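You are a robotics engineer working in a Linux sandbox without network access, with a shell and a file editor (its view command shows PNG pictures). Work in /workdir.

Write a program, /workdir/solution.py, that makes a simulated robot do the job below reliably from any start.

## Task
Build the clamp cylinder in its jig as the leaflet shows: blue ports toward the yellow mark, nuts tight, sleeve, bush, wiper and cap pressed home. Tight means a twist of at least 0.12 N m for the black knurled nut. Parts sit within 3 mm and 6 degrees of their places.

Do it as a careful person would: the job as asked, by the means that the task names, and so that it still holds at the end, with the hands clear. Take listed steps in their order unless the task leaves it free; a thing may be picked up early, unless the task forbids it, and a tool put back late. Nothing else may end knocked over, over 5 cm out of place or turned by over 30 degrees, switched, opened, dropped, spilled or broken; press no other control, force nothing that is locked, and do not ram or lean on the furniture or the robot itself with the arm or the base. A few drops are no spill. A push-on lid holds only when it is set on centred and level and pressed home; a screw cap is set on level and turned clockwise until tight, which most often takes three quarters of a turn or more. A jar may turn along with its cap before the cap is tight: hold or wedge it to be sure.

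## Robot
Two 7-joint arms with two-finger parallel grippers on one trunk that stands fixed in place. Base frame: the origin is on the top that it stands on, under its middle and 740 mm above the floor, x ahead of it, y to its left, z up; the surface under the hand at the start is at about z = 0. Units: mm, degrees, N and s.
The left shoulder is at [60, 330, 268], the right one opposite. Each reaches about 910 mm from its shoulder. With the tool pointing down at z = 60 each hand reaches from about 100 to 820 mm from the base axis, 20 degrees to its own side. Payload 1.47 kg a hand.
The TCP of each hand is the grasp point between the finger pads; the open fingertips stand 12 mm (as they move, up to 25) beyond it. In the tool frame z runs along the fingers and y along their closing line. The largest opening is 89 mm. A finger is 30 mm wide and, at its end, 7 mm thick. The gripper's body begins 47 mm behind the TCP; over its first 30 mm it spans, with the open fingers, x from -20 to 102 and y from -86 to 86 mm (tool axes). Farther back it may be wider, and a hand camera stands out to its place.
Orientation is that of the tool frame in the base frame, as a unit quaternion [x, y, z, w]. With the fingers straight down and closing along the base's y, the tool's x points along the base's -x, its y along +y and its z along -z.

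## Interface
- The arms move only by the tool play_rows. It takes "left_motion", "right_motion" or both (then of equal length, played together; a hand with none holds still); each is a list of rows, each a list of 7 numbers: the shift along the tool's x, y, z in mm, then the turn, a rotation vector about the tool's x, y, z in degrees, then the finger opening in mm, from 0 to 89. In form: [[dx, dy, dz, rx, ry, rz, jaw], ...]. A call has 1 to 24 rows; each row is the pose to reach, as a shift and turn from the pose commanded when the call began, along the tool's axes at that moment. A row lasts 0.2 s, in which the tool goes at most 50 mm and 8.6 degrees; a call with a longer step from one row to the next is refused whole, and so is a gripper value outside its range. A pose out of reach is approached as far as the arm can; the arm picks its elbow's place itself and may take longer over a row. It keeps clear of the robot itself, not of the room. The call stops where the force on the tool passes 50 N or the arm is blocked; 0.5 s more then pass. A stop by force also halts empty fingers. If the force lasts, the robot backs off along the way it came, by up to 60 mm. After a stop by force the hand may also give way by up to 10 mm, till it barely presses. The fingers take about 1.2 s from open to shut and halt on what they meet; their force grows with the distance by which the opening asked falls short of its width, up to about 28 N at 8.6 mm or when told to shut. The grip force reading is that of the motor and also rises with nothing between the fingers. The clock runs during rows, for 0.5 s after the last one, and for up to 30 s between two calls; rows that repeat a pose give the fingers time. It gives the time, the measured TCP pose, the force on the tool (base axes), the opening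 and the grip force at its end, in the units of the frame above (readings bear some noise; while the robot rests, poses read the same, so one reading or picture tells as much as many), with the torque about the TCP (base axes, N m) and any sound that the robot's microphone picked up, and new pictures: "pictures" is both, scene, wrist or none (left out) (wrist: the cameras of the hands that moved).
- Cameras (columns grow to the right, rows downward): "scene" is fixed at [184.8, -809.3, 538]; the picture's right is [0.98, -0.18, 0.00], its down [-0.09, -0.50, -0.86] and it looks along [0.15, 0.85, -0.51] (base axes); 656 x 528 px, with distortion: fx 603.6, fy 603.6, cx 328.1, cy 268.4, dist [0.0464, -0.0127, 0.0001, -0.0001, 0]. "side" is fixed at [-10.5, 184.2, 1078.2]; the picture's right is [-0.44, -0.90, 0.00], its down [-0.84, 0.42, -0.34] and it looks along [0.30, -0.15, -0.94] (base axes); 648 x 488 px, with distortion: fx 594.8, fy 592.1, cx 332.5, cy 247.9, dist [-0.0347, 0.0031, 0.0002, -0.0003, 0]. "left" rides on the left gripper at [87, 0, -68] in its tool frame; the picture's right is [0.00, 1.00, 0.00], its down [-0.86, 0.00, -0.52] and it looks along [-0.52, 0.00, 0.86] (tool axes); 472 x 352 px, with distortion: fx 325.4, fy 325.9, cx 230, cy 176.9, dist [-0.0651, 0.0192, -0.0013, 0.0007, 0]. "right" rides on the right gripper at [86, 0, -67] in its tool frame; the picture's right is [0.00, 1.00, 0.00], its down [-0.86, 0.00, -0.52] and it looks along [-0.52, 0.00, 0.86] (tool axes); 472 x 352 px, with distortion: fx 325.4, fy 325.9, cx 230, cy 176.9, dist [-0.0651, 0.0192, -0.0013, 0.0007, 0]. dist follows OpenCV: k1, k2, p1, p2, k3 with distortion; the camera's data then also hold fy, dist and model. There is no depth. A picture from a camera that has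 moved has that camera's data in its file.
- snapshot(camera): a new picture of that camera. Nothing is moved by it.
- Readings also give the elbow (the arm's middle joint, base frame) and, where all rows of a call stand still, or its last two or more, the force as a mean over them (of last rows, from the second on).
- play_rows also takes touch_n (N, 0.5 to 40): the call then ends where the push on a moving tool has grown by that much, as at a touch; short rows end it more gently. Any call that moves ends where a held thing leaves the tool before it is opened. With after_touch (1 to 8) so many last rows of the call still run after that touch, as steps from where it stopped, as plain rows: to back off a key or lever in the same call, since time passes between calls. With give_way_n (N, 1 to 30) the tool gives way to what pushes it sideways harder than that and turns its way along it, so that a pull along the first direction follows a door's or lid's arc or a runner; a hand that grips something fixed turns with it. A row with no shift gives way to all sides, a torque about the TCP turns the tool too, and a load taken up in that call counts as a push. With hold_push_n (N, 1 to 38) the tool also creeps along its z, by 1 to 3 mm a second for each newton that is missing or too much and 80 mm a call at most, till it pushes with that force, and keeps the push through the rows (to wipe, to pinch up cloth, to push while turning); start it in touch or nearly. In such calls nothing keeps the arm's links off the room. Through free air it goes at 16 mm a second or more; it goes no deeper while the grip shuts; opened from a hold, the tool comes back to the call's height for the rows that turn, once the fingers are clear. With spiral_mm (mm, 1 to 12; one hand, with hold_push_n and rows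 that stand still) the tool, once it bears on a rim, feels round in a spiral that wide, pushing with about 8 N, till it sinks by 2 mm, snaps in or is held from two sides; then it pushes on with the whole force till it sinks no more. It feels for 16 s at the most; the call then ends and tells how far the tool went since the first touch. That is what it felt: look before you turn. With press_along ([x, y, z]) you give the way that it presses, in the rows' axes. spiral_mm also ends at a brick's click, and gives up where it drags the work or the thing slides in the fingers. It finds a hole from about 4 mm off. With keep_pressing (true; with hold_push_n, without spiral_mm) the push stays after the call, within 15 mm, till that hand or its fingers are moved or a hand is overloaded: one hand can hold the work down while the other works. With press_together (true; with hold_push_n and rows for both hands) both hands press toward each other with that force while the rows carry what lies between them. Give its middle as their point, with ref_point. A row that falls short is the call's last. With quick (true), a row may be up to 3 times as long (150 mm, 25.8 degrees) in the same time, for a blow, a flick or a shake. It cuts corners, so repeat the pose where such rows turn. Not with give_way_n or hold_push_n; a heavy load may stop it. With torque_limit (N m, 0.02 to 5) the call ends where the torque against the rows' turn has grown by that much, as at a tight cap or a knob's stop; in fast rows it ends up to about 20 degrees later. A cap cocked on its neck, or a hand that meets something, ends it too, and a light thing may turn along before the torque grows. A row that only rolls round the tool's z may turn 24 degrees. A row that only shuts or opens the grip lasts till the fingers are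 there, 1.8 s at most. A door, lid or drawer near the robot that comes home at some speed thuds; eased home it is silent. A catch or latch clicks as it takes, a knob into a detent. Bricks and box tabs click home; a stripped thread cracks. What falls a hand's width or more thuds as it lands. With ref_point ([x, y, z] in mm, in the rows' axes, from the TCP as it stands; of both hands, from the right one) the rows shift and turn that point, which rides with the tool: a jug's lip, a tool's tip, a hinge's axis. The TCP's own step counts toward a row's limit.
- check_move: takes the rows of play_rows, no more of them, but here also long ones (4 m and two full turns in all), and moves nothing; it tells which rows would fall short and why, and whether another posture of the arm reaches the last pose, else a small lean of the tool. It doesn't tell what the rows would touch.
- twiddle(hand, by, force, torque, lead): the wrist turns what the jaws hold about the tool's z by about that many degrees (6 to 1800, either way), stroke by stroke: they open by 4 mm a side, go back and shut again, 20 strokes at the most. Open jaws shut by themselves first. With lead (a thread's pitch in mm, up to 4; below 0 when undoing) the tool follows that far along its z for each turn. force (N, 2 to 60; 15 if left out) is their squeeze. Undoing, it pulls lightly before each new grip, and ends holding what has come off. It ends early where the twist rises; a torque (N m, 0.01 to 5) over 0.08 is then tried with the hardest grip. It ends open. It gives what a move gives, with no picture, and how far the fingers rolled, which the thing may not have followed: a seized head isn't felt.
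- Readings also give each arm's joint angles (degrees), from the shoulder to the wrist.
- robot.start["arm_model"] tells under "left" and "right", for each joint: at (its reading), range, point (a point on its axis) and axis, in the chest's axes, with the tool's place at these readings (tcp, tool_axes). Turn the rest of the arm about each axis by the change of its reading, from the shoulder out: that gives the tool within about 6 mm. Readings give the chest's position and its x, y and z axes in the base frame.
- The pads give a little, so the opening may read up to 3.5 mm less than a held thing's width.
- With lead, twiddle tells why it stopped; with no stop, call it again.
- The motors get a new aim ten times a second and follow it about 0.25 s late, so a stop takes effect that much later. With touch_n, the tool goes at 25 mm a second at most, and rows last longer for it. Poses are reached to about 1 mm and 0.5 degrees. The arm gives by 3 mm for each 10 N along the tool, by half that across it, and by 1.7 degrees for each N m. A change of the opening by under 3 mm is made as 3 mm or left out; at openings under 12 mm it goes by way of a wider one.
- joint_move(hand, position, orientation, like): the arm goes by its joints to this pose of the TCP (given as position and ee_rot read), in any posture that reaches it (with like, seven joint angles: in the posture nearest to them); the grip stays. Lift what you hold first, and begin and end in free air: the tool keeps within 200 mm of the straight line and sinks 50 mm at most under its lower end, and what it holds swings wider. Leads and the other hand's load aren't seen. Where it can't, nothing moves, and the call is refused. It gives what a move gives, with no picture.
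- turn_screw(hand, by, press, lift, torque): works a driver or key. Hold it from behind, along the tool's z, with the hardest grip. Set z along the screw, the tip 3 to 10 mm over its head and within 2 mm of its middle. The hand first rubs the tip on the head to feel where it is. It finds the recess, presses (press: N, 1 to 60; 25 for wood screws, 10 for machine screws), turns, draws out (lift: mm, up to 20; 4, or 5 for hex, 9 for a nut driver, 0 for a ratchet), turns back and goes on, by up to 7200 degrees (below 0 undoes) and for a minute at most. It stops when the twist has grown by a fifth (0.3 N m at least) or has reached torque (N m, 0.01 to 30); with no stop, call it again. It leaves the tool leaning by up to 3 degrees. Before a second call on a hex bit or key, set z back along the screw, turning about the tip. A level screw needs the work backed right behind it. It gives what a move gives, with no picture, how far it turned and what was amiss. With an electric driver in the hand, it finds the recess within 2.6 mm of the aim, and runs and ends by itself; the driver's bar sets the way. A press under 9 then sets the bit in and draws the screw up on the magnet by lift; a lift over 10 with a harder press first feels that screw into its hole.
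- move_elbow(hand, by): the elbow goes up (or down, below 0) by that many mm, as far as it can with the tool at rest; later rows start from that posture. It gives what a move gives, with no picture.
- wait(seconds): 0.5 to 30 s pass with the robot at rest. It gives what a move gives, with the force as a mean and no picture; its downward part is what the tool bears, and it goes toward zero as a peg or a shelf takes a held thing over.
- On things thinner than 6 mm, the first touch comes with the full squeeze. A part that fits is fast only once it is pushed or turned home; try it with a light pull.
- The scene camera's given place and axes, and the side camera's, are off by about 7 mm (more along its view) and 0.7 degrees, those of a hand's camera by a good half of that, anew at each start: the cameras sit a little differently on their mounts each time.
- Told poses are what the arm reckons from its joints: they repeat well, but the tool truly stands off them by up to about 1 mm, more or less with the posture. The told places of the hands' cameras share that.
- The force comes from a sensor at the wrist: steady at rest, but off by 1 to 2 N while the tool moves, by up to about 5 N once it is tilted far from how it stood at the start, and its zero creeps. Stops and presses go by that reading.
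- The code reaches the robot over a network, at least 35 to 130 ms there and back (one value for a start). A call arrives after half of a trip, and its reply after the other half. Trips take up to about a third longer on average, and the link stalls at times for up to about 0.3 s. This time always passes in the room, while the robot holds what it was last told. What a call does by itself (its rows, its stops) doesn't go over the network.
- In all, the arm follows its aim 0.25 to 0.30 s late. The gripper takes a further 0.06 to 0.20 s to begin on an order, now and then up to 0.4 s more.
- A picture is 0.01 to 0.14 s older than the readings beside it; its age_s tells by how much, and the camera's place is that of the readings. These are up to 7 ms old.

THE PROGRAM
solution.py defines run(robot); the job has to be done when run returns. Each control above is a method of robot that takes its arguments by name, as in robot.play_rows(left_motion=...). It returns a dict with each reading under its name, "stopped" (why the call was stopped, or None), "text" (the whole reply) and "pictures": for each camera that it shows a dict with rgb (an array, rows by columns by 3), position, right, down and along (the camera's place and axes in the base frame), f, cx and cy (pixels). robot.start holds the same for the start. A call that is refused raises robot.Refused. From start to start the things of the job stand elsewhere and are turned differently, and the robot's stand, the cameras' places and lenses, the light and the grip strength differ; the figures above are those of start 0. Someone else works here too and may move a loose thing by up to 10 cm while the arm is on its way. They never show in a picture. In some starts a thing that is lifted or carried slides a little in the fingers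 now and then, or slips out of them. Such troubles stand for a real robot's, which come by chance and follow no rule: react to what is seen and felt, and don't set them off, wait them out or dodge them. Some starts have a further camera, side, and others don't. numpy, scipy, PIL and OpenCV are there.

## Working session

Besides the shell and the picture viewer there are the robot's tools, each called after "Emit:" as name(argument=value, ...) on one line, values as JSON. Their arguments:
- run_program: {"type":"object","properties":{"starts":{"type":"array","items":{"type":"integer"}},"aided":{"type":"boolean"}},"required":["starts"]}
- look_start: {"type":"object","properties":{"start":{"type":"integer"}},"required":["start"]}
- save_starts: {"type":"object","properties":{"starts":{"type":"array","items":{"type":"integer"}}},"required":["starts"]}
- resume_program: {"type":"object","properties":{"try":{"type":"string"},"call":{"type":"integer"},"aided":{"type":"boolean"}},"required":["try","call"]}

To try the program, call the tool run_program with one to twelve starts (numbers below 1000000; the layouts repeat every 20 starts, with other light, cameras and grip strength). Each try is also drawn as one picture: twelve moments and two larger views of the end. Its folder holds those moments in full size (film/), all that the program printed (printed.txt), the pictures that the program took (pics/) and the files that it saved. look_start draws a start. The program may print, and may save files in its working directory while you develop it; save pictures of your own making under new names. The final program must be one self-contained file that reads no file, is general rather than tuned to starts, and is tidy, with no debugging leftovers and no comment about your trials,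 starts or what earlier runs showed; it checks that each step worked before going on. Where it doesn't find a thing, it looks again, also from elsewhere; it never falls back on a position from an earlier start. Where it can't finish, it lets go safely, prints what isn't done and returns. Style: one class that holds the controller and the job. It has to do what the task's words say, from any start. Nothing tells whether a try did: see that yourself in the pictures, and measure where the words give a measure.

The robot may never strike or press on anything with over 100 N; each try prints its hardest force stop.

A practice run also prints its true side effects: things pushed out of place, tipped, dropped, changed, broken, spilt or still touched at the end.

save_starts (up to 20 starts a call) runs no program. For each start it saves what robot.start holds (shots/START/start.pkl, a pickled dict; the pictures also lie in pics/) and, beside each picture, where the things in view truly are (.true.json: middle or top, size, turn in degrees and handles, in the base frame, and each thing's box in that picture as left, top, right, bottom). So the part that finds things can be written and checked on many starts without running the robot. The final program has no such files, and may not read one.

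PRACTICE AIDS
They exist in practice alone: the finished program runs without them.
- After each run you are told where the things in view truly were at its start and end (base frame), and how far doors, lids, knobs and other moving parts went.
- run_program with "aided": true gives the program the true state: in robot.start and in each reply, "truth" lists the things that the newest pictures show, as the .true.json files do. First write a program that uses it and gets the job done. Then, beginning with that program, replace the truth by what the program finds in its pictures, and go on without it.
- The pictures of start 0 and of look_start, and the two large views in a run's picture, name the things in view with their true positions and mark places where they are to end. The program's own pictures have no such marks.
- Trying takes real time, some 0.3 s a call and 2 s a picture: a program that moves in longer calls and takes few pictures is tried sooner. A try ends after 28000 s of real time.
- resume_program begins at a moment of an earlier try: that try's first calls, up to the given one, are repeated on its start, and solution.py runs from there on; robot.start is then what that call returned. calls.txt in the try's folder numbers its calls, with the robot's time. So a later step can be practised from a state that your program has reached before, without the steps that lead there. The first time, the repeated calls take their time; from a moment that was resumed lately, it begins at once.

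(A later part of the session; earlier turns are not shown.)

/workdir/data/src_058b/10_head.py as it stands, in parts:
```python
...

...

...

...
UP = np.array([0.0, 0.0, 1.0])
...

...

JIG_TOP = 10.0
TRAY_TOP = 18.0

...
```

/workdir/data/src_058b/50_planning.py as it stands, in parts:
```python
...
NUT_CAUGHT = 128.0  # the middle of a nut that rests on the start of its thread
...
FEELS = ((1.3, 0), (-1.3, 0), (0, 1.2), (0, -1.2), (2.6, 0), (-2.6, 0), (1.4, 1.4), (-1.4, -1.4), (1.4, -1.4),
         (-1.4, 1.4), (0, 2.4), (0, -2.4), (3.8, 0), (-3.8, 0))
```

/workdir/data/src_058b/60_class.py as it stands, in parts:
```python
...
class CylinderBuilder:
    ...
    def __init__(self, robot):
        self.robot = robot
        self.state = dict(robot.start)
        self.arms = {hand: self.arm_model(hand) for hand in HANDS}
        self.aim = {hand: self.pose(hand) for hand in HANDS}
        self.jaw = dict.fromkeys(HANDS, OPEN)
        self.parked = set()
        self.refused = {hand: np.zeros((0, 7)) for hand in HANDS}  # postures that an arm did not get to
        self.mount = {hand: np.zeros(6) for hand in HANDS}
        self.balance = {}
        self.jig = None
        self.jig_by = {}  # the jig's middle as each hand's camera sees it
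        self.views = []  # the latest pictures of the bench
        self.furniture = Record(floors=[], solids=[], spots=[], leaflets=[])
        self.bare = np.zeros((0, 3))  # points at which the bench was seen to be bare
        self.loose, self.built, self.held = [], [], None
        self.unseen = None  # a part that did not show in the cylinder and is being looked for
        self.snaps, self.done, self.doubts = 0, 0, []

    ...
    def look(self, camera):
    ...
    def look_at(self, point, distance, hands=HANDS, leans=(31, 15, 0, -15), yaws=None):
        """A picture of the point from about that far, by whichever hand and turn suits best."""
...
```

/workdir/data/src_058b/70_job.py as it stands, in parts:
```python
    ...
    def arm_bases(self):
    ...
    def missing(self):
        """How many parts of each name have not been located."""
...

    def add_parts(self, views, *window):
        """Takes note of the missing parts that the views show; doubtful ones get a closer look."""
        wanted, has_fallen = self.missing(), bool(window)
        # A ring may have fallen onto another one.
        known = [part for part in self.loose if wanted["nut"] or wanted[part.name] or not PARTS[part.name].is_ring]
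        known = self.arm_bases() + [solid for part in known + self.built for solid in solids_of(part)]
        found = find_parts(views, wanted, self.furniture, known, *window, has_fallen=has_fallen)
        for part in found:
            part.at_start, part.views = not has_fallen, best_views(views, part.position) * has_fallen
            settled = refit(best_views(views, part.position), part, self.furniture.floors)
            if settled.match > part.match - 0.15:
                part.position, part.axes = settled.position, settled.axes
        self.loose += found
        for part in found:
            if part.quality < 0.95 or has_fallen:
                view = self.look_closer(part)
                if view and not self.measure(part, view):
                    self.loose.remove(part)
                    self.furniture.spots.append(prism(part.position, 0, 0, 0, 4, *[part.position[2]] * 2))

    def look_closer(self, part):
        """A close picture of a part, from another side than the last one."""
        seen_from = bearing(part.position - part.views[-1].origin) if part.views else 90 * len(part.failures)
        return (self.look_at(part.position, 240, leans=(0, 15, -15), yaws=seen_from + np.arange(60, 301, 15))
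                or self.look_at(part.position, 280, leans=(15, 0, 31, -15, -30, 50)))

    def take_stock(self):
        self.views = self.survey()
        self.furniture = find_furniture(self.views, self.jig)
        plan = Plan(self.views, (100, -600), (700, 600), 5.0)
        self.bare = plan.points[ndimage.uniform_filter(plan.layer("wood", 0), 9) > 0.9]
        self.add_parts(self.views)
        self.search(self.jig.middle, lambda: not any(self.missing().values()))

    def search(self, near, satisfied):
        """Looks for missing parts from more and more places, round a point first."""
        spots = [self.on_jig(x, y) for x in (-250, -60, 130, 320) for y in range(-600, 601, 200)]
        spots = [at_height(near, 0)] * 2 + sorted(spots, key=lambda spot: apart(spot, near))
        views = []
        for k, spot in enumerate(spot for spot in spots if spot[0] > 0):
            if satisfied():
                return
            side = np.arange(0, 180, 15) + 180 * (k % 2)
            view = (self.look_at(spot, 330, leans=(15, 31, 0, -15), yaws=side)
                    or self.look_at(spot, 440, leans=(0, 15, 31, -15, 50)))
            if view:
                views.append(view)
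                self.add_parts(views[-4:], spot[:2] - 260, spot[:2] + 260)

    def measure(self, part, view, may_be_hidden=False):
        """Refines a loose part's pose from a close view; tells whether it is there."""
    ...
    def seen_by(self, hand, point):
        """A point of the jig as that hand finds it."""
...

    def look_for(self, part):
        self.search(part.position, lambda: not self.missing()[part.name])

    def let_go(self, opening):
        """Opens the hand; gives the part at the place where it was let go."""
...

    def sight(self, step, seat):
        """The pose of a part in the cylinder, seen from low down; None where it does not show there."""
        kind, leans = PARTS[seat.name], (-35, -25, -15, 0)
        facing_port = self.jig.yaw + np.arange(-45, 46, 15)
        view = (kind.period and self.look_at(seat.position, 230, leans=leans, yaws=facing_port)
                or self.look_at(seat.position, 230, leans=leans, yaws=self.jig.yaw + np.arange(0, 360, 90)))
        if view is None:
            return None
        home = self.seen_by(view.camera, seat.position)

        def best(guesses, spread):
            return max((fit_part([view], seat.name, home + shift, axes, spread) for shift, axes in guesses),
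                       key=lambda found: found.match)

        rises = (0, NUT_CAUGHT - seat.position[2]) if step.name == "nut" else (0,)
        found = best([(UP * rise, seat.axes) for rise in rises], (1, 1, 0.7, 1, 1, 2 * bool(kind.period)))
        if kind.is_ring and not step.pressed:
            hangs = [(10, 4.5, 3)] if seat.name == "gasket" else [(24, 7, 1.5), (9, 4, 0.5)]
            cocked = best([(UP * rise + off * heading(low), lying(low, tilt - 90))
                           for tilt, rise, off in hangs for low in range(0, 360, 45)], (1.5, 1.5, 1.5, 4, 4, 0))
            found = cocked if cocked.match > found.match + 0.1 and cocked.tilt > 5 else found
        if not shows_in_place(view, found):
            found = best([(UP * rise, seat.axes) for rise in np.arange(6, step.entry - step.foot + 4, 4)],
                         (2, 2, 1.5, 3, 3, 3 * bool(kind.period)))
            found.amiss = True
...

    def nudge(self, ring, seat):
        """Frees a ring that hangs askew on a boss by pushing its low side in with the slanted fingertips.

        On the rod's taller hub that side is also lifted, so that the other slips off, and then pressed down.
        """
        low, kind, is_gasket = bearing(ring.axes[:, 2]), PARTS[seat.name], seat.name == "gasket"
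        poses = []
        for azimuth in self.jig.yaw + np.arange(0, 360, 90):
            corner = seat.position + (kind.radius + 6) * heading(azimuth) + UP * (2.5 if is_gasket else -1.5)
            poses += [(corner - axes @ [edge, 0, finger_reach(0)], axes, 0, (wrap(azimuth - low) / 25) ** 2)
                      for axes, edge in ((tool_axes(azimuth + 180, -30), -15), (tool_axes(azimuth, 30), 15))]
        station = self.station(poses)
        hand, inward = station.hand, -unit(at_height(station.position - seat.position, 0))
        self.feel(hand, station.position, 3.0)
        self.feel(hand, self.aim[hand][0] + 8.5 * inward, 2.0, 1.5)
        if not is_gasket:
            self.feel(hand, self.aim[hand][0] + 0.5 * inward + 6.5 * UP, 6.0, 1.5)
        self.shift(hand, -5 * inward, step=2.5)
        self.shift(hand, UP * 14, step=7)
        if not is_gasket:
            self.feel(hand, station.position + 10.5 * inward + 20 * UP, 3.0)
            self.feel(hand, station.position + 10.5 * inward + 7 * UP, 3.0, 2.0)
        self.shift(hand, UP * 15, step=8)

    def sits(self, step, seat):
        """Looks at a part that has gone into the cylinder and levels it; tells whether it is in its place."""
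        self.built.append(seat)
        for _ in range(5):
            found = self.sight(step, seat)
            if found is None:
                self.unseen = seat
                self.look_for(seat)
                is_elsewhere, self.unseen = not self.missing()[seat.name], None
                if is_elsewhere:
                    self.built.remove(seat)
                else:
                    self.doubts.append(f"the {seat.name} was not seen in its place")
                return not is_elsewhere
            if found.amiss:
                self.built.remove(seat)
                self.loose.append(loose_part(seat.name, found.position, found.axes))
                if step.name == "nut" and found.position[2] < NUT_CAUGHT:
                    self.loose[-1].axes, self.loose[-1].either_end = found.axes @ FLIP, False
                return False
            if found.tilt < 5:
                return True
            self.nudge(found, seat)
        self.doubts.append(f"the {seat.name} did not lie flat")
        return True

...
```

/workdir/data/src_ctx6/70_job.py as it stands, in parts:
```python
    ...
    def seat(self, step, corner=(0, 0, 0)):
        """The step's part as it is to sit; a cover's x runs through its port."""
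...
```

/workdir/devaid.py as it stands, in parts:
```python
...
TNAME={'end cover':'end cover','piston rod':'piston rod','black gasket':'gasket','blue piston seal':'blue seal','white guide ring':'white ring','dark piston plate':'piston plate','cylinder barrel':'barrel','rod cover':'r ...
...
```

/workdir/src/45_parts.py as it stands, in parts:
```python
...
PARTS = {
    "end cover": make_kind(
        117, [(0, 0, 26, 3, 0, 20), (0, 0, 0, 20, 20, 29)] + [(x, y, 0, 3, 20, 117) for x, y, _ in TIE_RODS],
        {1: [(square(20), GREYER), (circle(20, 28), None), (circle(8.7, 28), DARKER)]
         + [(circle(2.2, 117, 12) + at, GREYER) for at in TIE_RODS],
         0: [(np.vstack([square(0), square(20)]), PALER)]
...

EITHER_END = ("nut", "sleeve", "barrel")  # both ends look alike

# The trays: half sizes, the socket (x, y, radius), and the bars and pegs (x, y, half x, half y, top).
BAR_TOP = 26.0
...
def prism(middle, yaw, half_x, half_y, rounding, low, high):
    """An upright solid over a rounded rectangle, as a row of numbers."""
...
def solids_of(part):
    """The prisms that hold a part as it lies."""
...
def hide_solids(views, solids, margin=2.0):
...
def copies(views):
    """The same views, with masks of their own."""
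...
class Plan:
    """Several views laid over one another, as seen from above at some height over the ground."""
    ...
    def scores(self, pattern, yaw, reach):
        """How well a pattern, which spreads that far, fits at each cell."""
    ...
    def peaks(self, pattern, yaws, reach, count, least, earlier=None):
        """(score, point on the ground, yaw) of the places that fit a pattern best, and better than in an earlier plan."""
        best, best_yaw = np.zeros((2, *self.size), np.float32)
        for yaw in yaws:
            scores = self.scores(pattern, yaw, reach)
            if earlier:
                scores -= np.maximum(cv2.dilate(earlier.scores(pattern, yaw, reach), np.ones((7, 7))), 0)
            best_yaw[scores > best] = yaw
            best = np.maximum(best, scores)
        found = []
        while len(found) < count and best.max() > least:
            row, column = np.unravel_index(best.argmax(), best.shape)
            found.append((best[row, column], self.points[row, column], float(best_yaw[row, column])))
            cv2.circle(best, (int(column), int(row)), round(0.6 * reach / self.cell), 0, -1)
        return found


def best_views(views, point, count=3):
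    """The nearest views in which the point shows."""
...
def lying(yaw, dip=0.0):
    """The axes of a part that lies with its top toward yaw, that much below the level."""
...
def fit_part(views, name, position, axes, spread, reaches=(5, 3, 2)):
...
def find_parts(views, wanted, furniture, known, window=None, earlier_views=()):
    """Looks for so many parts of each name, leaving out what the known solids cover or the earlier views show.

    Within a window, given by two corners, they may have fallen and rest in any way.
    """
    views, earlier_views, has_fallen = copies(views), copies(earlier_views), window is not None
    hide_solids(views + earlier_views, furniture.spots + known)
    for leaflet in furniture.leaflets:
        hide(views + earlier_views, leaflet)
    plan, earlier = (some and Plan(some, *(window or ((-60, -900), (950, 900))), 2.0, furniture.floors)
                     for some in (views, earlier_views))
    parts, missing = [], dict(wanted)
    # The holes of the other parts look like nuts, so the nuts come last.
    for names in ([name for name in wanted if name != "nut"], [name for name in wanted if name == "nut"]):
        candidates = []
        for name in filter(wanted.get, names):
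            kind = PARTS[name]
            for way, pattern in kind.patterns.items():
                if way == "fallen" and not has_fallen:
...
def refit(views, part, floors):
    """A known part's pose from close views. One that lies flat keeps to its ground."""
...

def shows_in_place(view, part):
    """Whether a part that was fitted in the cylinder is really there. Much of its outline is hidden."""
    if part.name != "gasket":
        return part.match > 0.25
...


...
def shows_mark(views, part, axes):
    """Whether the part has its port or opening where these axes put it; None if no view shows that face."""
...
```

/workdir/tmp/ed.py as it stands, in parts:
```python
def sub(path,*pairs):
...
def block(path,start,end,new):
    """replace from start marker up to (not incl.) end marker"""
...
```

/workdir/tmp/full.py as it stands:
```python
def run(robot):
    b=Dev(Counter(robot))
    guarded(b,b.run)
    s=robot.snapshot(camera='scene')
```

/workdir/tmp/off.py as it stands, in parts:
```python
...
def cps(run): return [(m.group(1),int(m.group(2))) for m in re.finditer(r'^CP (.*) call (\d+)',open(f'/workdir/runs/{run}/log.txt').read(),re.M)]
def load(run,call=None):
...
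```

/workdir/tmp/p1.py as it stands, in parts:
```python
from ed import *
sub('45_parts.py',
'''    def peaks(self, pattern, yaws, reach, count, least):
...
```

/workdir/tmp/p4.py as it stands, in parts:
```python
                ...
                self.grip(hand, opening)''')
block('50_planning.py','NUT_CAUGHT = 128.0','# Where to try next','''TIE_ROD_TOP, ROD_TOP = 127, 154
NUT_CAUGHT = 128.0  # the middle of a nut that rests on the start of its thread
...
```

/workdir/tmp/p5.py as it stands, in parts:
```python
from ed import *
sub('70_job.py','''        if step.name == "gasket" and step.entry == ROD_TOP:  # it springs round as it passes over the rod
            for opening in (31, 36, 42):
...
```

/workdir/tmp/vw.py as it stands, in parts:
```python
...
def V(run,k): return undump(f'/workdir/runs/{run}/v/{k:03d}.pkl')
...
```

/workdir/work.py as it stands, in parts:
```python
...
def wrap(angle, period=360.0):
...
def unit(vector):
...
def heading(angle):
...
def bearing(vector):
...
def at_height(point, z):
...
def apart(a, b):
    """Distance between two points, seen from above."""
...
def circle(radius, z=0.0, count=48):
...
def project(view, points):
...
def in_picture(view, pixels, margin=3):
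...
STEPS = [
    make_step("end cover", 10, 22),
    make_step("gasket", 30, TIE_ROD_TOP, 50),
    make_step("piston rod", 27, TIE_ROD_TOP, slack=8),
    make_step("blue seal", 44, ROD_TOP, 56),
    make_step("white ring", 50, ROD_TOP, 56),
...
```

```bash
cd /workdir/tmp && cat > p2.py <<'E'
from ed import *
sub('45_parts.py',
'''        """(score, point on the ground, yaw) of the places that fit a pattern best, and better than in an earlier plan."""''',
'''        """(score, point on the ground, yaw) of the places that fit a pattern best, less what an earlier plan scores."""''',
'''(some and Plan(some, *(window or ((-60, -900), (950, 900))), 2.0, furniture.floors)
                     for some in (views, earlier_views))''','''(some and Plan(some, *(window or BENCH), 2.0, furniture.floors) for some in (views, earlier_views))''',
'''def shows_in_place(view, part):''','''def shows_in_place(view, part):''')
sub('10_head.py','''JIG_TOP = 10.0
''','''BENCH = (-60, -900), (950, 900)  # two corners of the area in which parts are looked for
JIG_TOP = 10.0
''')
sub('60_class.py',
'''        self.views = []  # the latest pictures of the bench
''','''        self.views = []  # the first pictures of the bench
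        self.first_places = {}  # for each name, the solids of its parts as they lay then
''')
block('70_job.py','    def add_parts(self','    def look_closer(','''    def add_parts(self, views, window=None, earlier_views=(), least=0.0):
        """Takes note of the missing parts that the views show; doubtful ones get a closer look."""
        wanted, has_fallen = self.missing(), window is not None
        # A part may have fallen onto a ring.
        known = [part for part in self.loose if wanted["nut"] or wanted[part.name] or not PARTS[part.name].is_ring]
        known = self.arm_bases() + [solid for part in known + self.built for solid in solids_of(part)]
        found = find_parts(views, wanted, self.furniture, known, window, earlier_views)
        found = [part for part in found if part.quality > least]
        for part in found:
            part.at_start, part.views = not has_fallen, best_views(views, part.position) * has_fallen
            settled = refit(best_views(views, part.position), part, self.furniture.floors)
            if settled.match > part.match - 0.15:
                part.position, part.axes = settled.position, settled.axes
        self.loose += found
        for part in found:
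            if part.quality < 0.95 or has_fallen:
                view = self.look_closer(part)
                if view and not self.measure(part, view):
                    self.loose.remove(part)
                    self.furniture.spots.append(prism(part.position, 0, 0, 0, 4, *[part.position[2]] * 2))

''')
sub('70_job.py',
'''        self.add_parts(self.views)
        self.search(self.jig.middle, lambda: not any(self.missing().values()))

    def search(self, near, satisfied):
        """Looks for missing parts from more and more places, round a point first."""
''','''        self.add_parts(self.views)
        self.search(self.jig.middle, lambda: not any(self.missing().values()))
        for part in self.loose:
            self.first_places.setdefault(part.name, []).extend(solids_of(part))

    def search(self, near, satisfied, earlier_views=()):
        """Looks for missing parts from more and more places, round a point first.

        Only a clear sighting ends the search early; without one, the likeliest of all is taken.
        """
''',
'''                self.add_parts(views[-4:], spot[:2] - 260, spot[:2] + 260)
''','''                self.add_parts(views[-4:], (spot[:2] - 260, spot[:2] + 260), earlier_views, 0.9)
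        if views and not satisfied():
            self.add_parts(views, BENCH, earlier_views)

    def look_for(self, part):
        """Looks for a part that has gone astray. What looked like it at the start, in another place, is not it."""
        earlier_views = copies(self.views)
        hide_solids(earlier_views, self.first_places.get(part.name, []), 6)
        self.search(part.position, lambda: not self.missing()[part.name], earlier_views)
''',
'''    def look_for(self, part):
        self.search(part.position, lambda: not self.missing()[part.name])

''','')
block('70_job.py','    def sight(self','    def nudge(','''    def sight(self, step, seat):
        """The pose of a part in the cylinder, seen from low down; None where it shows there from no side."""
        sides = list(self.jig.yaw + np.arange(0, 360, 90))
        for attempt in range(3):
            leans, view = (-35, -25, -15, 0), None
            if PARTS[seat.name].period and attempt == 0:
                view = self.look_at(seat.position, 230, leans=leans, yaws=self.jig.yaw + np.arange(-45, 46, 15))
            view = view or self.look_at(seat.position, 230, leans=leans, yaws=sides)
            if view is None:
                break
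            found = find_seated(view, step, self.seen_by(view.camera, seat.position), seat.axes)
            if found:
                return found
            sides.remove(min(sides, key=lambda yaw: abs(wrap(yaw - bearing(seat.position - view.origin)))))
        return None

''')
sub('70_job.py',
'''    def nudge(self, ring, seat):''','''    def nudge(self, ring, seat, attempt):''',
'''            corner = seat.position + (kind.radius + 6) * heading(azimuth) + UP * (2.5 if is_gasket else -1.5)
''','''            corner = seat.position + (kind.radius + 6) * heading(azimuth) + UP * level
''',
'''        poses = []
        for azimuth in self.jig.yaw''','''        level, poses = max(2.5 - attempt, 0) if is_gasket else -1.5, []
        for azimuth in self.jig.yaw''',
'''        for _ in range(5):
            found = self.sight(step, seat)''','''        for attempt in range(5):
            found = self.sight(step, seat)''',
'''self.nudge(found, seat)''','''self.nudge(found, seat, attempt)''')
sub('50_planning.py','''(-1.4, 1.4), (0, 2.4), (0, -2.4), (3.8, 0), (-3.8, 0))
''','''(-1.4, 1.4), (0, 2.4), (0, -2.4), (3.8, 0), (-3.8, 0))


def find_seated(view, step, home, home_axes):
    """The pose in which the view shows the step's part at or over its place, and whether it is amiss; or None."""
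    kind, is_nut = PARTS[step.name], step.name == "nut"

    def best(guesses, spread):
        return max((fit_part([view], step.name, home + shift, axes, spread) for shift, axes in guesses),
                   key=lambda found: found.match)

    rises = (0, NUT_CAUGHT - home[2]) if is_nut else (0,)
    found = best([(UP * rise, home_axes) for rise in rises], (1, 1, 0.7, 1, 1, 2 * bool(kind.period)))
    if kind.is_ring and not step.pressed:
        hangs = [(10, 4.5, 3)] if step.name == "gasket" else [(24, 7, 1.5), (9, 4, 0.5)]
        cocked = best([(UP * rise + off * heading(low), lying(low, tilt - 90))
                       for tilt, rise, off in hangs for low in range(0, 360, 45)], (1.5, 1.5, 1.5, 4, 4, 0))
        found = cocked if cocked.match > found.match + 0.1 and cocked.tilt > 5 else found
    if not shows_in_place(view, found):
        found = best([(UP * rise, home_axes) for rise in np.arange(6, step.entry - step.foot + 4, 4)],
                     (2, 2, 1.5, 3, 3, 3 * bool(kind.period)))
        found.amiss = True
        return found if found.match > 0.55 else None
    uncaught = is_nut and found.position[2] < (NUT_CAUGHT + home[2]) / 2
    turned_away = kind.period > 0 and shows_mark([view], found, found.axes) is False
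    found.amiss = uncaught or turned_away
    return found
''')
E
python3 p2.py; cd ..; python3 build.py; python3 tmp/lint.py; grep -n "jig_by\b" src/*.py | head; sed -n 1,96p src/40_jig.py | grep -n -A25 "def calibrate"
```

```text
2270 lines
undefined set()
self.? set()
unused set() set()
long []
src/60_class.py:23:        self.jig_by = {}  # the jig's middle as each hand's camera sees it
src/60_class.py:287:        self.jig_by = {hand: middle for hand, (_, middle, _) in zip(HANDS, found)}
src/70_job.py:141:        return point + self.jig_by[hand] - self.jig.middle
62:def calibrate(views, jig):
63-    """A hand camera's mounting error and the jig's place, from the edges of the jig and the fingers."""
64-    hand_views = [in_tool_frame(view) for view in views[:6]]
65-    sightings = [(view, jig_edges(view, jig)) for view in views]
66-    jig_views = [view for view, edges in sightings if edges]
67-    if len(jig_views) < 2:
68-        raise Unfinished("the jig could not be measured")
69-    fingers, pieces = finger_bodies(views[0].opening), jig_bodies()
70-    guess = np.r_[np.zeros(6), jig.middle[:2], jig.yaw, np.zeros(3 * len(jig_views))]
71-    spread = np.r_[5, 5, 8, 1.5, 1.5, 1.5, 20, 20, 20, np.full(3 * len(jig_views), 0.5)]
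72-
73-    def arrange(x):
74-        for view in hand_views + jig_views:
75-            remount(view, x)
76-        for view, stray in zip(jig_views, x[9:].reshape(-1, 3)):
77-            view.origin = view.origin + stray
78-        bodies = placed(pieces, at_height(x[6:8], 0), turn_z(x[8]))
79-        return [(view, bodies) for view in jig_views] + [(view, fingers) for view in hand_views]
80-
81-    def errors(x, matches, scale):
82-        edges = [soften(edge_errors(view, bodies, match), scale) * 12 / math.sqrt(len(match.first) + 20)
83-                 for (view, bodies), match in zip(arrange(x), matches)]
84-        return np.concatenate(edges + [(x - guess) / spread])
85-
86-    jig_matches = [edges for _, edges in sightings if edges]
87-    x = least_squares(errors, guess, args=(jig_matches, 10.0), max_nfev=8).x
```

```bash
cd /workdir && python3 build.py tmp/full.py && sed -n 88,96p src/40_jig.py && cd tmp && cat > t53.py <<'E'
from off import *
import time
run='058_start56'
b=load(run,cps(run)[0][1]); b.first_places={}
for p in b.loose: b.first_places.setdefault(p.name,[]).extend(solids_of(p))
vs=[V(run,k)['view'] for k in range(24,32)]; d=V(run,31)
b.loose,b.built,b.held,b.unseen=d['loose'],d['built'][:1],None,None
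b.look_closer=lambda part:None
for name in ('gasket','barrel'):
    if name=='barrel': b.loose=[p for p in b.loose if p.name!='barrel']; b.built=d['built']
    E=copies(b.views); hide_solids(E,b.first_places[name],6)
    n=len(b.loose); t=time.time(); b.add_parts(vs*3,BENCH,E); print(name,time.time()-t,[(p.name,p.position,p.quality) for p in b.loose[n:]])
    b.loose=b.loose[:n]
for k in (23,35,36,38):
    d=V(run,k); s=d['built'][1]
    f=find_seated(d['view'],STEPS[1],b.seen_by(d['view'].camera,s.position),s.axes); print(k,f and (f.match,f.tilt,f.amiss))
E
python3 t53.py; ls ../runs/048_start10 | head -20
```

```text
2417 lines
    for reach in (16, 8, 4, 2, 2):
        arrange(x)
        matches = [match_edges(view, fingers, reach, 20, ignore_fingers=False) for view in hand_views]
        x = least_squares(errors, x, args=(jig_matches + matches, max(0.4, reach / 6)), max_nfev=8).x
    for view in views:
        remount(view, x)
    return x[:6], at_height(x[6:8], 0), x[8]


gasket 2.1772115230560303 [('gasket', array([486.74, 314.14,  30.63]), np.float64(0.7899938842112367))]
barrel 4.188710927963257 [('barrel', array([529.83, -94.2 ,  27.29]), np.float64(1.3419868638998347))]
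23 None
35 (np.float64(0.5789473684210527), 6.598480080856193, False)
36 (np.float64(0.39080459770114945), 0.6026072722415071, False)
38 (np.float64(0.3563218390804598), 0.6500578501917311, False)
calls.txt
cp_36.pkl
drop_barrel.pkl
drop_blue_seal.pkl
drop_bush.pkl
drop_cap.pkl
drop_end_cover.pkl
drop_gasket.pkl
drop_nut.pkl
drop_piston_plate.pkl
drop_piston_rod.pkl
drop_rod_cover.pkl
drop_sleeve.pkl
drop_white_ring.pkl
drop_wiper.pkl
film
film.png
log.txt
pics
printed.txt
```

```bash
cd /workdir/tmp && cat > t54.py <<'E'
from off import *
def hyp(views,home,axes):
    def best(guesses,spread): return max((fit_part(views,'gasket',home+s,a,spread) for s,a in guesses),key=lambda f:f.match)
    f=best([(0*UP,axes)],(1,1,.7,1,1,0))
    c=best([(UP*4.5+3*heading(low),lying(low,10-90)) for low in range(0,360,45)],(1.5,1.5,1.5,4,4,0))
    return f,c
for run in sorted(os.path.basename(p) for p in glob.glob('/workdir/runs/05[368]_*')):
    txt=open(f'/workdir/runs/{run}/log.txt').read()
    m=re.search(r'^CP gasket.*?^CP blue',txt,re.M|re.S)
    if not m: continue
    for k in map(int,re.findall(r'look (\d+) ',m.group(0))):
        d=V(run,k); v=d['view']
        if len(d['built'])!=2 or d['held']: continue
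        s=d['built'][1]; home=s.position+d['jig_by'][v.camera]-d['jig'].middle
        T=[t for t in v.truth if TNAME.get(t['name'])=='gasket' and apart(t['centre'],home)<12]
        px=project(v,home+circle(28,0,12)); ray=v.origin-home
        if not T or not np.all(in_picture(v,px,3)) or np.linalg.norm(ray)>350: continue
        f,c=hyp([v],home,s.axes)
        print(run,k,f'elev{np.degrees(np.arcsin(unit(ray)[2])):.0f} d{np.linalg.norm(ray):.0f} flat {f.match:.2f} cocked {c.match:.2f} t{c.tilt:.0f} low{bearing(c.axes[:,2]):.0f} dz{c.position[2]-home[2]:.1f} | true t{T[0]["tilt"]} off{bearing(T[0]["centre"]-home):.0f}',v.tag.split('/')[-2],flush=True)
E
python3 t54.py | sort -k3,3 | awk '{print}' 
```

```text
058_start73 31 elev26 d231 flat 0.30 cocked 0.41 t9 low-13 dz4.7 | true t12 off3 sight
053_start40 28 elev27 d226 flat 0.27 cocked 0.73 t10 low-106 dz3.9 | true t10 off-80 sight
053_start40 29 elev27 d226 flat 0.36 cocked 0.35 t4 low-87 dz3.5 | true t0 off43 sight
053_start41 32 elev27 d233 flat 0.35 cocked 0.67 t10 low-150 dz4.0 | true t10 off-150 sight
053_start41 33 elev27 d232 flat 0.35 cocked 0.42 t7 low-83 dz5.2 | true t0 off97 sight
053_start46 26 elev27 d225 flat 0.33 cocked 0.37 t6 low-72 dz4.2 | true t0 off-156 sight
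053_start47 25 elev27 d237 flat 0.33 cocked 0.49 t10 low93 dz4.2 | true t11 off86 sight
053_start47 26 elev27 d236 flat 0.50 cocked 0.38 t7 low84 dz4.7 | true t0 off-76 sight
056_start44 25 elev27 d228 flat 0.41 cocked 0.39 t8 low-78 dz4.7 | true t0 off41 sight
056_start48 25 elev27 d233 flat 0.28 cocked 0.54 t11 low-100 dz4.2 | true t12 off-109 sight
056_start48 26 elev27 d234 flat 0.32 cocked 0.39 t6 low-70 dz4.7 | true t0 off-154 sight
056_start52 27 elev27 d227 flat 0.57 cocked 0.38 t9 low6 dz4.5 | true t0 off-7 sight
056_start58 25 elev27 d228 flat 0.29 cocked 0.42 t9 low112 dz4.0 | true t11 off86 sight
058_start50 24 elev27 d229 flat 0.20 cocked 0.61 t11 low-93 dz6.4 | true t12 off-68 sight
058_start51 22 elev27 d226 flat 0.29 cocked 0.68 t9 low82 dz4.2 | true t9 off73 sight
058_start51 23 elev27 d226 flat 0.60 cocked 0.61 t2 low-55 dz2.4 | true t0 off-77 sight
058_start57 22 elev27 d233 flat 0.21 cocked 0.82 t11 low91 dz3.9 | true t11 off74 sight
058_start57 23 elev27 d233 flat 0.35 cocked 0.52 t11 low121 dz4.0 | true t9 off49 sight
058_start57 24 elev27 d233 flat 0.33 cocked 0.59 t7 low87 dz4.1 | true t8 off49 sight
058_start57 25 elev27 d233 flat 0.26 cocked 0.60 t7 low86 dz4.3 | true t8 off49 sight
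058_start57 26 elev27 d233 flat 0.28 cocked 0.55 t10 low65 dz3.6 | true t8 off-1 sight
053_start43 22 elev28 d224 flat 0.32 cocked 0.57 t10 low65 dz4.9 | true t11 off70 sight
053_start43 23 elev28 d225 flat 0.38 cocked 0.40 t9 low-87 dz5.4 | true t0 off143 sight
053_start46 25 elev28 d225 flat 0.21 cocked 0.79 t11 low-94 dz4.9 | true t11 off-99 sight
056_start49 25 elev28 d234 flat 0.42 cocked 0.44 t8 low-82 dz4.8 | true t0 off-153 sight
056_start54 30 elev28 d233 flat 0.38 cocked 0.41 t6 low-108 dz3.9 | true t0 off116 sight
056_start59 24 elev28 d236 flat 0.24 cocked 0.64 t7 low-93 dz4.0 | true t8 off92 sight
056_start59 25 elev28 d235 flat 0.40 cocked 0.40 t6 low-84 dz4.9 | true t0 off90 sight
058_start55 22 elev28 d225 flat 0.18 cocked 0.47 t10 low97 dz4.8 | true t11 off94 sight
058_start55 23 elev28 d226 flat 0.49 cocked 0.54 t2 low27 dz2.5 | true t0 off-175 sight
058_start56 23 elev28 d227 flat 0.24 cocked 0.43 t10 low18 dz4.2 | true t12 off9 sight
058_start56 35 elev28 d227 flat 0.28 cocked 0.58 t7 low2 dz5.5 | true t11 off18 sight
058_start60 22 elev28 d233 flat 0.63 cocked 0.54 t2 low-69 dz2.6 | true t0 off-123 sight
058_start73 32 elev28 d232 flat 0.61 cocked 0.59 t3 low63 dz3.8 | true t0 off104 sight
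058_start78 24 elev28 d236 flat 0.26 cocked 0.42 t12 low-178 dz3.6 | true t8 off52 sight
058_start50 25 elev37 d229 flat 0.39 cocked 0.55 t9 low-71 dz5.4 | true t9 off-23 sight
058_start50 26 elev37 d229 flat 0.50 cocked 0.60 t8 low43 dz4.8 | true t0 off43 sight
056_start58 26 elev38 d234 flat 0.49 cocked 0.40 t9 low107 dz5.4 | true t0 off-69 sight
058_start56 36 elev38 d223 flat 0.39 cocked 0.48 t10 low-24 dz4.8 | true t9 off135 sight
058_start56 37 elev38 d224 flat 0.34 cocked 0.46 t14 low3 dz6.2 | true t8 off135 sight
058_start56 38 elev38 d223 flat 0.36 cocked 0.60 t3 low-19 dz4.9 | true t0 off135 sight
058_start78 25 elev38 d232 flat 0.56 cocked 0.48 t9 low108 dz5.8 | true t0 off9 sight
058_start50 28 elev41 d311 flat 0.57 cocked 0.53 t2 low10 dz3.7 | true t0 off82 fetch
058_start73 34 elev41 d318 flat 0.80 cocked 0.81 t1 low-175 dz1.9 | true t0 off104 fetch
058_start51 25 elev43 d297 flat 0.85 cocked 0.86 t1 low166 dz4.1 | true t0 off-77 fetch
058_start56 40 elev43 d297 flat 0.00 cocked 0.15 t10 low0 dz4.5 | true t0 off135 fetch
056_start52 29 elev47 d277 flat 0.70 cocked 0.69 t2 low-67 dz2.0 | true t0 off-7 fetch
056_start54 32 elev47 d285 flat 0.66 cocked 0.69 t2 low-171 dz3.9 | true t0 off131 fetch
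058_start50 27 elev47 d349 flat 0.70 cocked 0.69 t2 low7 dz3.8 | true t0 off82 fetch
053_start47 28 elev48 d282 flat 0.78 cocked 0.78 t2 low-178 dz3.4 | true t0 off-76 fetch
058_start51 24 elev50 d337 flat 0.86 cocked 0.87 t2 low-132 dz1.5 | true t0 off-77 fetch
058_start56 39 elev50 d337 flat 0.58 cocked 0.85 t3 low41 dz4.7 | true t0 off135 fetch
056_start54 31 elev53 d328 flat 0.64 cocked 0.62 t3 low142 dz3.3 | true t0 off131 fetch
056_start52 28 elev54 d320 flat 0.67 cocked 0.73 t3 low-47 dz2.8 | true t0 off-7 fetch
053_start47 27 elev55 d326 flat 0.75 cocked 0.61 t8 low-36 dz4.9 | true t0 off-76 fetch
058_start56 27 elev55 d350 flat 0.12 cocked 0.58 t11 low-29 dz3.7 | true t12 off9 search
058_start56 24 elev76 d295 flat 0.77 cocked 0.90 t9 low-16 dz3.0 | true t12 off9 search
058_start56 25 elev76 d295 flat 0.57 cocked 0.79 t10 low-42 dz4.3 | true t12 off9 search
058_start56 26 elev86 d289 flat 0.88 cocked 0.94 t11 low2 dz4.1 | true t12 off9 search
```

```bash
cd /workdir/tmp && cat > t55.py <<'E'
from off import *
for run in sorted(os.path.basename(p) for p in glob.glob('/workdir/runs/05[368]_*')):
    txt=open(f'/workdir/runs/{run}/log.txt').read()
    m=re.search(r'^CP barrel.*?^CP nut',txt,re.M|re.S)
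    if not m: continue
    for k in map(int,re.findall(r'look (\d+) ',m.group(0))):
        d=V(run,k); v=d['view']
        if len(d['built']) not in (8,9) or d['held']: continue
        s=d['built'][1]; home=at_height(s.position,92)+d['jig_by'][v.camera]-d['jig'].middle
        T=[t for t in v.truth if TNAME.get(t['name'])=='gasket' and np.linalg.norm(t['centre']-home)<12]
        px=project(v,home+circle(28,0,12)); ray=v.origin-home
        if not np.all(in_picture(v,px,3)) or np.linalg.norm(ray)>380: continue
        f=fit_part([v],'gasket',home,s.axes,(1,1,.7,1,1,0)); r=find_seated(v,STEPS[8],home,s.axes)
        print(f'elev{np.degrees(np.arcsin(unit(ray)[2])):.0f}',run,k,f'd{np.linalg.norm(ray):.0f} flat {f.match:.2f} n{f.seen}',r and (round(r.match,2),round(r.tilt),r.amiss),'| true',T and T[0]["tilt"],v.tag.split('/')[-2],flush=True)
E
python3 t55.py | sort | sed 's/np.float64//' 
```

```text
elev19 058_start50 48 d215 flat 0.30 n75 None | true [] sight
elev19 058_start51 45 d216 flat 0.36 n73 None | true [] sight
elev19 058_start73 57 d220 flat 0.32 n72 None | true [] sight
elev20 053_start43 50 d218 flat 0.35 n73 ((0.6), 0, True) | true [] sight
elev20 053_start46 47 d212 flat 0.34 n75 None | true [] sight
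elev20 056_start52 52 d214 flat 0.25 n75 ((0.62), 2, True) | true [] sight
elev20 058_start55 44 d224 flat 0.32 n72 None | true [] sight
elev20 058_start57 47 d217 flat 0.28 n73 None | true [] sight
elev21 053_start47 54 d213 flat 0.35 n75 None | true [] sight
elev21 056_start44 57 d219 flat 0.28 n73 ((0.73), 6, True) | true [] sight
elev21 056_start48 52 d219 flat 0.42 n73 None | true [] sight
elev21 056_start49 46 d221 flat 0.35 n72 ((0.72), 2, True) | true [] sight
elev21 056_start54 53 d217 flat 0.37 n74 None | true [] sight
elev21 056_start58 47 d222 flat 0.29 n72 ((0.61), 3, True) | true [] sight
elev21 056_start59 53 d223 flat 0.29 n72 ((0.62), 3, True) | true [] sight
elev21 058_start78 47 d219 flat 0.33 n73 ((0.66), 3, True) | true [] sight
elev22 053_start41 56 d218 flat 0.29 n74 ((0.48), 5, False) | true [] sight
elev26 058_start51 48 d227 flat 0.56 n74 ((0.56), 1, False) | true 0 sight
elev27 053_start40 71 d226 flat 0.61 n75 ((0.61), 0, False) | true 0 sight
elev27 053_start41 59 d232 flat 0.49 n73 ((0.49), 1, False) | true 0 sight
elev27 053_start47 57 d237 flat 0.57 n71 ((0.57), 0, False) | true 0 sight
elev27 056_start48 55 d234 flat 0.55 n72 ((0.55), 1, False) | true 0 sight
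elev27 056_start52 55 d227 flat 0.53 n74 ((0.53), 1, False) | true 0 sight
elev27 058_start50 51 d230 flat 0.63 n73 ((0.63), 0, False) | true 0 sight
elev27 058_start57 50 d232 flat 0.56 n73 ((0.56), 1, False) | true 0 sight
elev28 053_start43 53 d225 flat 0.56 n75 ((0.56), 0, False) | true 0 sight
elev28 053_start46 50 d226 flat 0.57 n75 ((0.57), 1, False) | true 0 sight
elev28 056_start44 60 d229 flat 0.52 n74 ((0.52), 1, False) | true 0 sight
elev28 056_start49 49 d233 flat 0.56 n73 ((0.56), 1, False) | true 0 sight
elev28 056_start54 56 d233 flat 0.55 n73 ((0.55), 1, False) | true 0 sight
elev28 056_start58 50 d235 flat 0.52 n72 ((0.52), 1, False) | true 0 sight
elev28 056_start59 56 d236 flat 0.55 n72 ((0.55), 1, False) | true 0 sight
elev28 058_start55 47 d225 flat 0.53 n76 ((0.53), 0, False) | true 0 sight
elev28 058_start60 46 d233 flat 0.55 n73 ((0.55), 1, False) | true 0 sight
elev28 058_start73 60 d232 flat 0.56 n73 ((0.56), 1, False) | true 0 sight
elev28 058_start78 50 d233 flat 0.58 n73 ((0.58), 1, False) | true 0 sight
elev30 058_start60 43 d216 flat 0.30 n79 None | true [] sight
elev31 053_start40 62 d210 flat 0.26 n81 None | true [] sight
elev54 053_start47 62 d281 flat 0.84 n46 ((0.84), 0, False) | true 0 search
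elev56 058_start73 68 d165 flat 0.11 n121 None | true 0 fetch
elev59 058_start73 66 d253 flat 0.04 n80 None | true 0 orient
elev65 058_start73 67 d212 flat 0.12 n98 None | true 0 fetch
```

```bash
cd /workdir && python3 - <<'E'
import re,glob,collections
R=collections.defaultdict(list)
for f in glob.glob('runs/058*/log.txt')+glob.glob('runs/056*/log.txt'):
    for l in open(f):
        m=re.search(r'SIGHT ([a-z ]+) v (\d+) m([\d.]+) t(\d+) .*true (.*?) (\d+|None) -> (.*)',l)
        if m: R[m.group(1)].append(f"{m.group(3)}/{m.group(6)}>{m.group(7).replace('False','').replace('(0, ','').replace('(, ','').replace(')','')}")
for k,v in R.items():
    if k!='gasket': print(k,len(v),' '.join(sorted(v)[:26]))
E
```

```text
end cover 15 0.60/0>0 0.63/0>0 0.64/0>0 0.66/0>0 0.66/0>1 0.66/0>1 0.67/0>1 0.67/0>1 0.68/0>0 0.68/0>1 0.70/0>1 0.71/0>1 0.71/0>1 0.72/0>1 0.73/0>1
piston rod 15 0.42/0>0 0.42/0>0 0.43/0>0 0.44/0>0 0.44/0>1 0.45/0>1 0.46/0>1 0.47/0>0 0.47/0>1 0.52/0>1 0.58/0>1 0.59/0>1 0.60/0>0 0.61/0>1 0.64/0>1
blue seal 35 0.02/19>20 0.08/14>14 0.10/18>19 0.11/16>16 0.16/27>28 0.19/10>6 0.21/25>25 0.23/19>19 0.24/26>26 0.54/0>0 0.57/0>0 0.58/0>1 0.64/24>25 0.66/0>0 0.66/0>0 0.67/0>0 0.68/0>1 0.70/24>24 0.73/16>15 0.75/17>18 0.75/26>26 0.76/0>1 0.77/0>1 0.77/0>1 0.77/27>27 0.78/0>0
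white ring 18 0.21/14>14 0.25/14>14 0.29/13>10 0.62/0>1 0.70/0>1 0.72/0>1 0.74/0>1 0.74/0>1 0.75/0>1 0.75/0>1 0.75/0>1 0.76/0>1 0.76/0>1 0.77/0>1 0.77/0>1 0.78/0>1 0.79/0>1 0.81/0>1
piston plate 14 0.39/0>0 0.53/0>1 0.60/0>1 0.61/0>1 0.62/0>1 0.62/0>1 0.65/0>1 0.66/0>1 0.67/0>1 0.67/0>1 0.68/0>1 0.68/0>1 0.70/0>1 0.72/0>1
sleeve 14 0.29/0>0 0.32/0>0 0.32/0>0 0.33/0>0 0.34/0>0 0.35/0>0 0.37/0>0 0.37/0>0 0.38/0>0 0.38/0>0 0.39/0>0 0.39/0>0 0.42/0>0 0.47/0>0
barrel 14 0.52/0>1 0.53/0>1 0.53/0>1 0.56/0>1 0.57/0>0 0.59/0>1 0.59/0>1 0.60/0>1 0.61/0>1 0.62/0>0 0.62/0>1 0.63/0>0 0.63/0>0 0.73/0>0
rod cover 15 0.52/0>1 0.53/0>1 0.55/0>0 0.58/0>1 0.59/0>1 0.60/0>1 0.61/0>0 0.62/0>1 0.62/0>1 0.62/0>1 0.66/0>0 0.69/0>0 0.69/0>0 0.70/0>0 0.71/0>(True, 1
nut 54 0.56/0>0 0.57/0>0 0.58/0>0 0.58/0>0 0.60/0>0 0.60/0>0 0.62/0>0 0.64/0>0 0.65/0>0 0.65/0>0 0.67/0>0 0.69/0>0 0.69/0>0 0.69/0>0 0.69/0>0 0.71/0>0 0.71/0>0 0.72/0>0 0.73/0>0 0.73/0>0 0.73/0>0 0.73/0>0 0.73/0>0 0.74/0>0 0.74/0>0 0.76/0>0
bush 13 0.29/0>0 0.33/0>0 0.36/0>0 0.37/0>0 0.38/0>0 0.41/0>0 0.41/0>0 0.43/0>0 0.44/0>0 0.44/0>0 0.44/0>0 0.47/0>0 0.47/0>0
wiper 13 0.38/0>0 0.40/0>0 0.41/0>0 0.41/0>0 0.42/0>0 0.42/0>0 0.44/0>0 0.45/0>0 0.45/0>0 0.45/0>0 0.49/0>0 0.50/0>0 0.55/0>0
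cap 13 0.74/0>0 0.77/0>0 0.81/0>0 0.81/0>0 0.81/0>0 0.81/0>0 0.86/0>0 0.86/0>0 0.86/0>0 0.88/0>0 0.88/0>0 0.89/0>0 0.89/0>0
```

```bash
cd /workdir && grep -n "SIGHT rod cover.*True" runs/05[68]*/log.txt; f=$(grep -l "SIGHT rod cover.*True" runs/05[68]*/log.txt | head -1); awk '/^CP rod cover/{p=1} /^CP nut/{p=0} p' $f | grep -v "feel->" | sed -E 's/^ +//; s/ +/ /g' | cut -c1-150 | head -70
```

```text
runs/058_start73/log.txt:322:    SIGHT rod cover v 65 m0.71 t1 [-0.6 -0.8  0.1] true [-1.2 -0.5  0.5] 0 -> (True, 1)
CP rod cover call 398 t 583.2
fetch(rod cover) t583
orient(rod cover@[554.3 -54.1 13.9] z[-0.0, 0.0, 1.0]) t583
orient -> True cpu0.0
choose_grasp(rod cover@[554.3 -54.1 13.9] z[-0.0, 0.0, 1.0], fn) t583
choose_grasp -> grasp(left yaw102 lean0 aside0 d6.5 o70 c0.0) cpu1.4
pick(rod cover@[554.3 -54.1 13.9] z[-0.0, 0.0, 1.0], grasp(left yaw102 lean0 aside0 d6.5 o70 c0.0)) t583
look 61 left gasket[-0.2, 0.5, 92.0]t0 gasket[-0.2, -0.5, 32.0]t0
measure True rod cover@[554. -54.2 14.8] z[0.0, -0.0, 1.0] m0.98 n242 err [-0. -1.2 0.8]
look 62 left gasket[-0.2, 0.5, 92.0]t0 gasket[-0.2, -0.5, 32.0]t0
measure True rod cover@[554.3 -54.4 15.1] z[0.0, -0.0, 1.0] m0.97 n306 err [ 0.3 -1.4 1.1]
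look 63 left gasket[-0.2, 0.5, 92.0]t0 gasket[-0.2, -0.5, 32.0]t0
pick -> True cpu0.2
fetch -> True cpu1.6
insert(rod cover) t598
look 64 left gasket[-0.2, 0.5, 92.0]t0 gasket[-0.2, -0.5, 32.0]t0 rod cov[-0.2, 0.5, 188.0]t0
SLIDE rod cover w 58.0 58.0 [0. 0. 0.] [0. 0. 0.]
insert -> rod cover@[400.2 99.5 98.5] z[0.0, 0.0, 1.0] cpu0.2
sits(rod cover, rod cover@[400.2 99.5 98.5] z[0.0, 0.0, 1.0]) t616
look 65 left rod cov[-1.2, -0.5, 99.0]t0
SIGHT rod cover v 65 m0.71 t1 [-0.6 -0.8 0.1] true [-1.2 -0.5 0.5] 0 -> (True, 1)
sits -> False cpu0.2
fetch(rod cover) t622
orient(rod cover@[399.6 98.8 98.6] z[-0.01, -0.0, 1.0]) t622
look 66 left gasket[-0.2, 0.5, 92.0]t0 gasket[-0.2, -0.5, 32.0]t0
measure True rod cover@[398.7 98.1 100.2] z[-0.0, 0.0, 1.0] m0.79 n193 err [-0.3 -0.9 1.2]
orient -> True cpu0.1
choose_grasp(rod cover@[398.7 98.1 100.2] z[-0.0, 0.0, 1.0], fn) t625
choose_grasp -> grasp(right yaw-89 lean0 aside0 d6.5 o70 c0.1) cpu0.6
pick(rod cover@[398.7 98.1 100.2] z[-0.0, 0.0, 1.0], grasp(right yaw-89 lean0 aside0 d6.5 o70 c0.1)) t625
look 67 right gasket[-0.2, 0.5, 92.0]t0 gasket[-0.2, -0.5, 32.0]t0
measure True rod cover@[399.6 100.4 100.7] z[-0.0, 0.0, 1.0] m0.69 n229 err [0.6 1.4 1.7]
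look 68 right gasket[-0.2, 0.5, 92.0]t0 gasket[-0.2, -0.5, 32.0]t0
measure True rod cover@[399.6 100.4 100.6] z[0.0, 0.0, 1.0] m0.69 n301 err [0.6 1.4 1.6]
look 69 right gasket[-0.2, 0.5, 92.0]t0 gasket[-0.2, -0.5, 32.0]t0
pick -> True cpu0.2
fetch -> True cpu1.0
insert(rod cover) t643
look 70 right gasket[-1.2, -0.5, 92.0]t0 gasket[-0.2, -0.5, 32.0]t0 rod cov[-1.2, -0.5, 187.0]t0
SLIDE rod cover w 58.0 58.0 [0. 0. 0.] [0. 0. 0.]
insert -> rod cover@[400.2 99.5 98.5] z[0.0, 0.0, 1.0] cpu0.2
sits(rod cover, rod cover@[400.2 99.5 98.5] z[0.0, 0.0, 1.0]) t658
look 71 right rod cov[-1.2, -0.5, 99.0]t0
SIGHT rod cover v 71 m0.62 t1 [-0.7 0.2 -0.1] true [-1.2 -0.5 0.5] 0 -> (False, 1)
sits -> True cpu0.2
install(nut) t665
```

```bash
cd /workdir/tmp && cat > p3.py <<'E'
from ed import *
sub('70_job.py',
'''        # A part may have fallen onto a ring.
        known = [part for part in self.loose if wanted["nut"] or wanted[part.name] or not PARTS[part.name].is_ring]
''','''        # A part may have fallen onto a ring, so rings are left out only where they could be taken for it.
        known = [part for part in self.loose if not PARTS[part.name].is_ring
                 or any(map(wanted.get, (part.name, "nut", TAKEN_FOR.get(part.name))))]
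''',
'''        """The pose of a part in the cylinder, seen from low down; None where it shows there from no side."""
        sides = list(self.jig.yaw + np.arange(0, 360, 90))
        for attempt in range(3):
            leans, view = (-35, -25, -15, 0), None
''','''        """The pose of a part in the cylinder; None where it shows there from no side."""
        sides = list(self.jig.yaw + np.arange(0, 360, 90))
        leans = (-15, 0, -25) if seat.name == "gasket" else (-35, -25, -15, 0)  # from low down the boss hides a gasket
        for attempt in range(3):
            view = None
''')
sub('45_parts.py','''EITHER_END = ("nut", "sleeve", "barrel")  # both ends look alike
''','''EITHER_END = ("nut", "sleeve", "barrel")  # both ends look alike
TAKEN_FOR = {"piston plate": "gasket", "wiper": "sleeve"}  # what a ring can be mistaken for
''')
E
python3 p3.py; cd ..; python3 build.py; python3 tmp/lint.py; python3 build.py tmp/full.py; cp -r src data/src_059
```

```text
2273 lines
undefined set()
self.? set()
unused set() set()
long []
2420 lines
```

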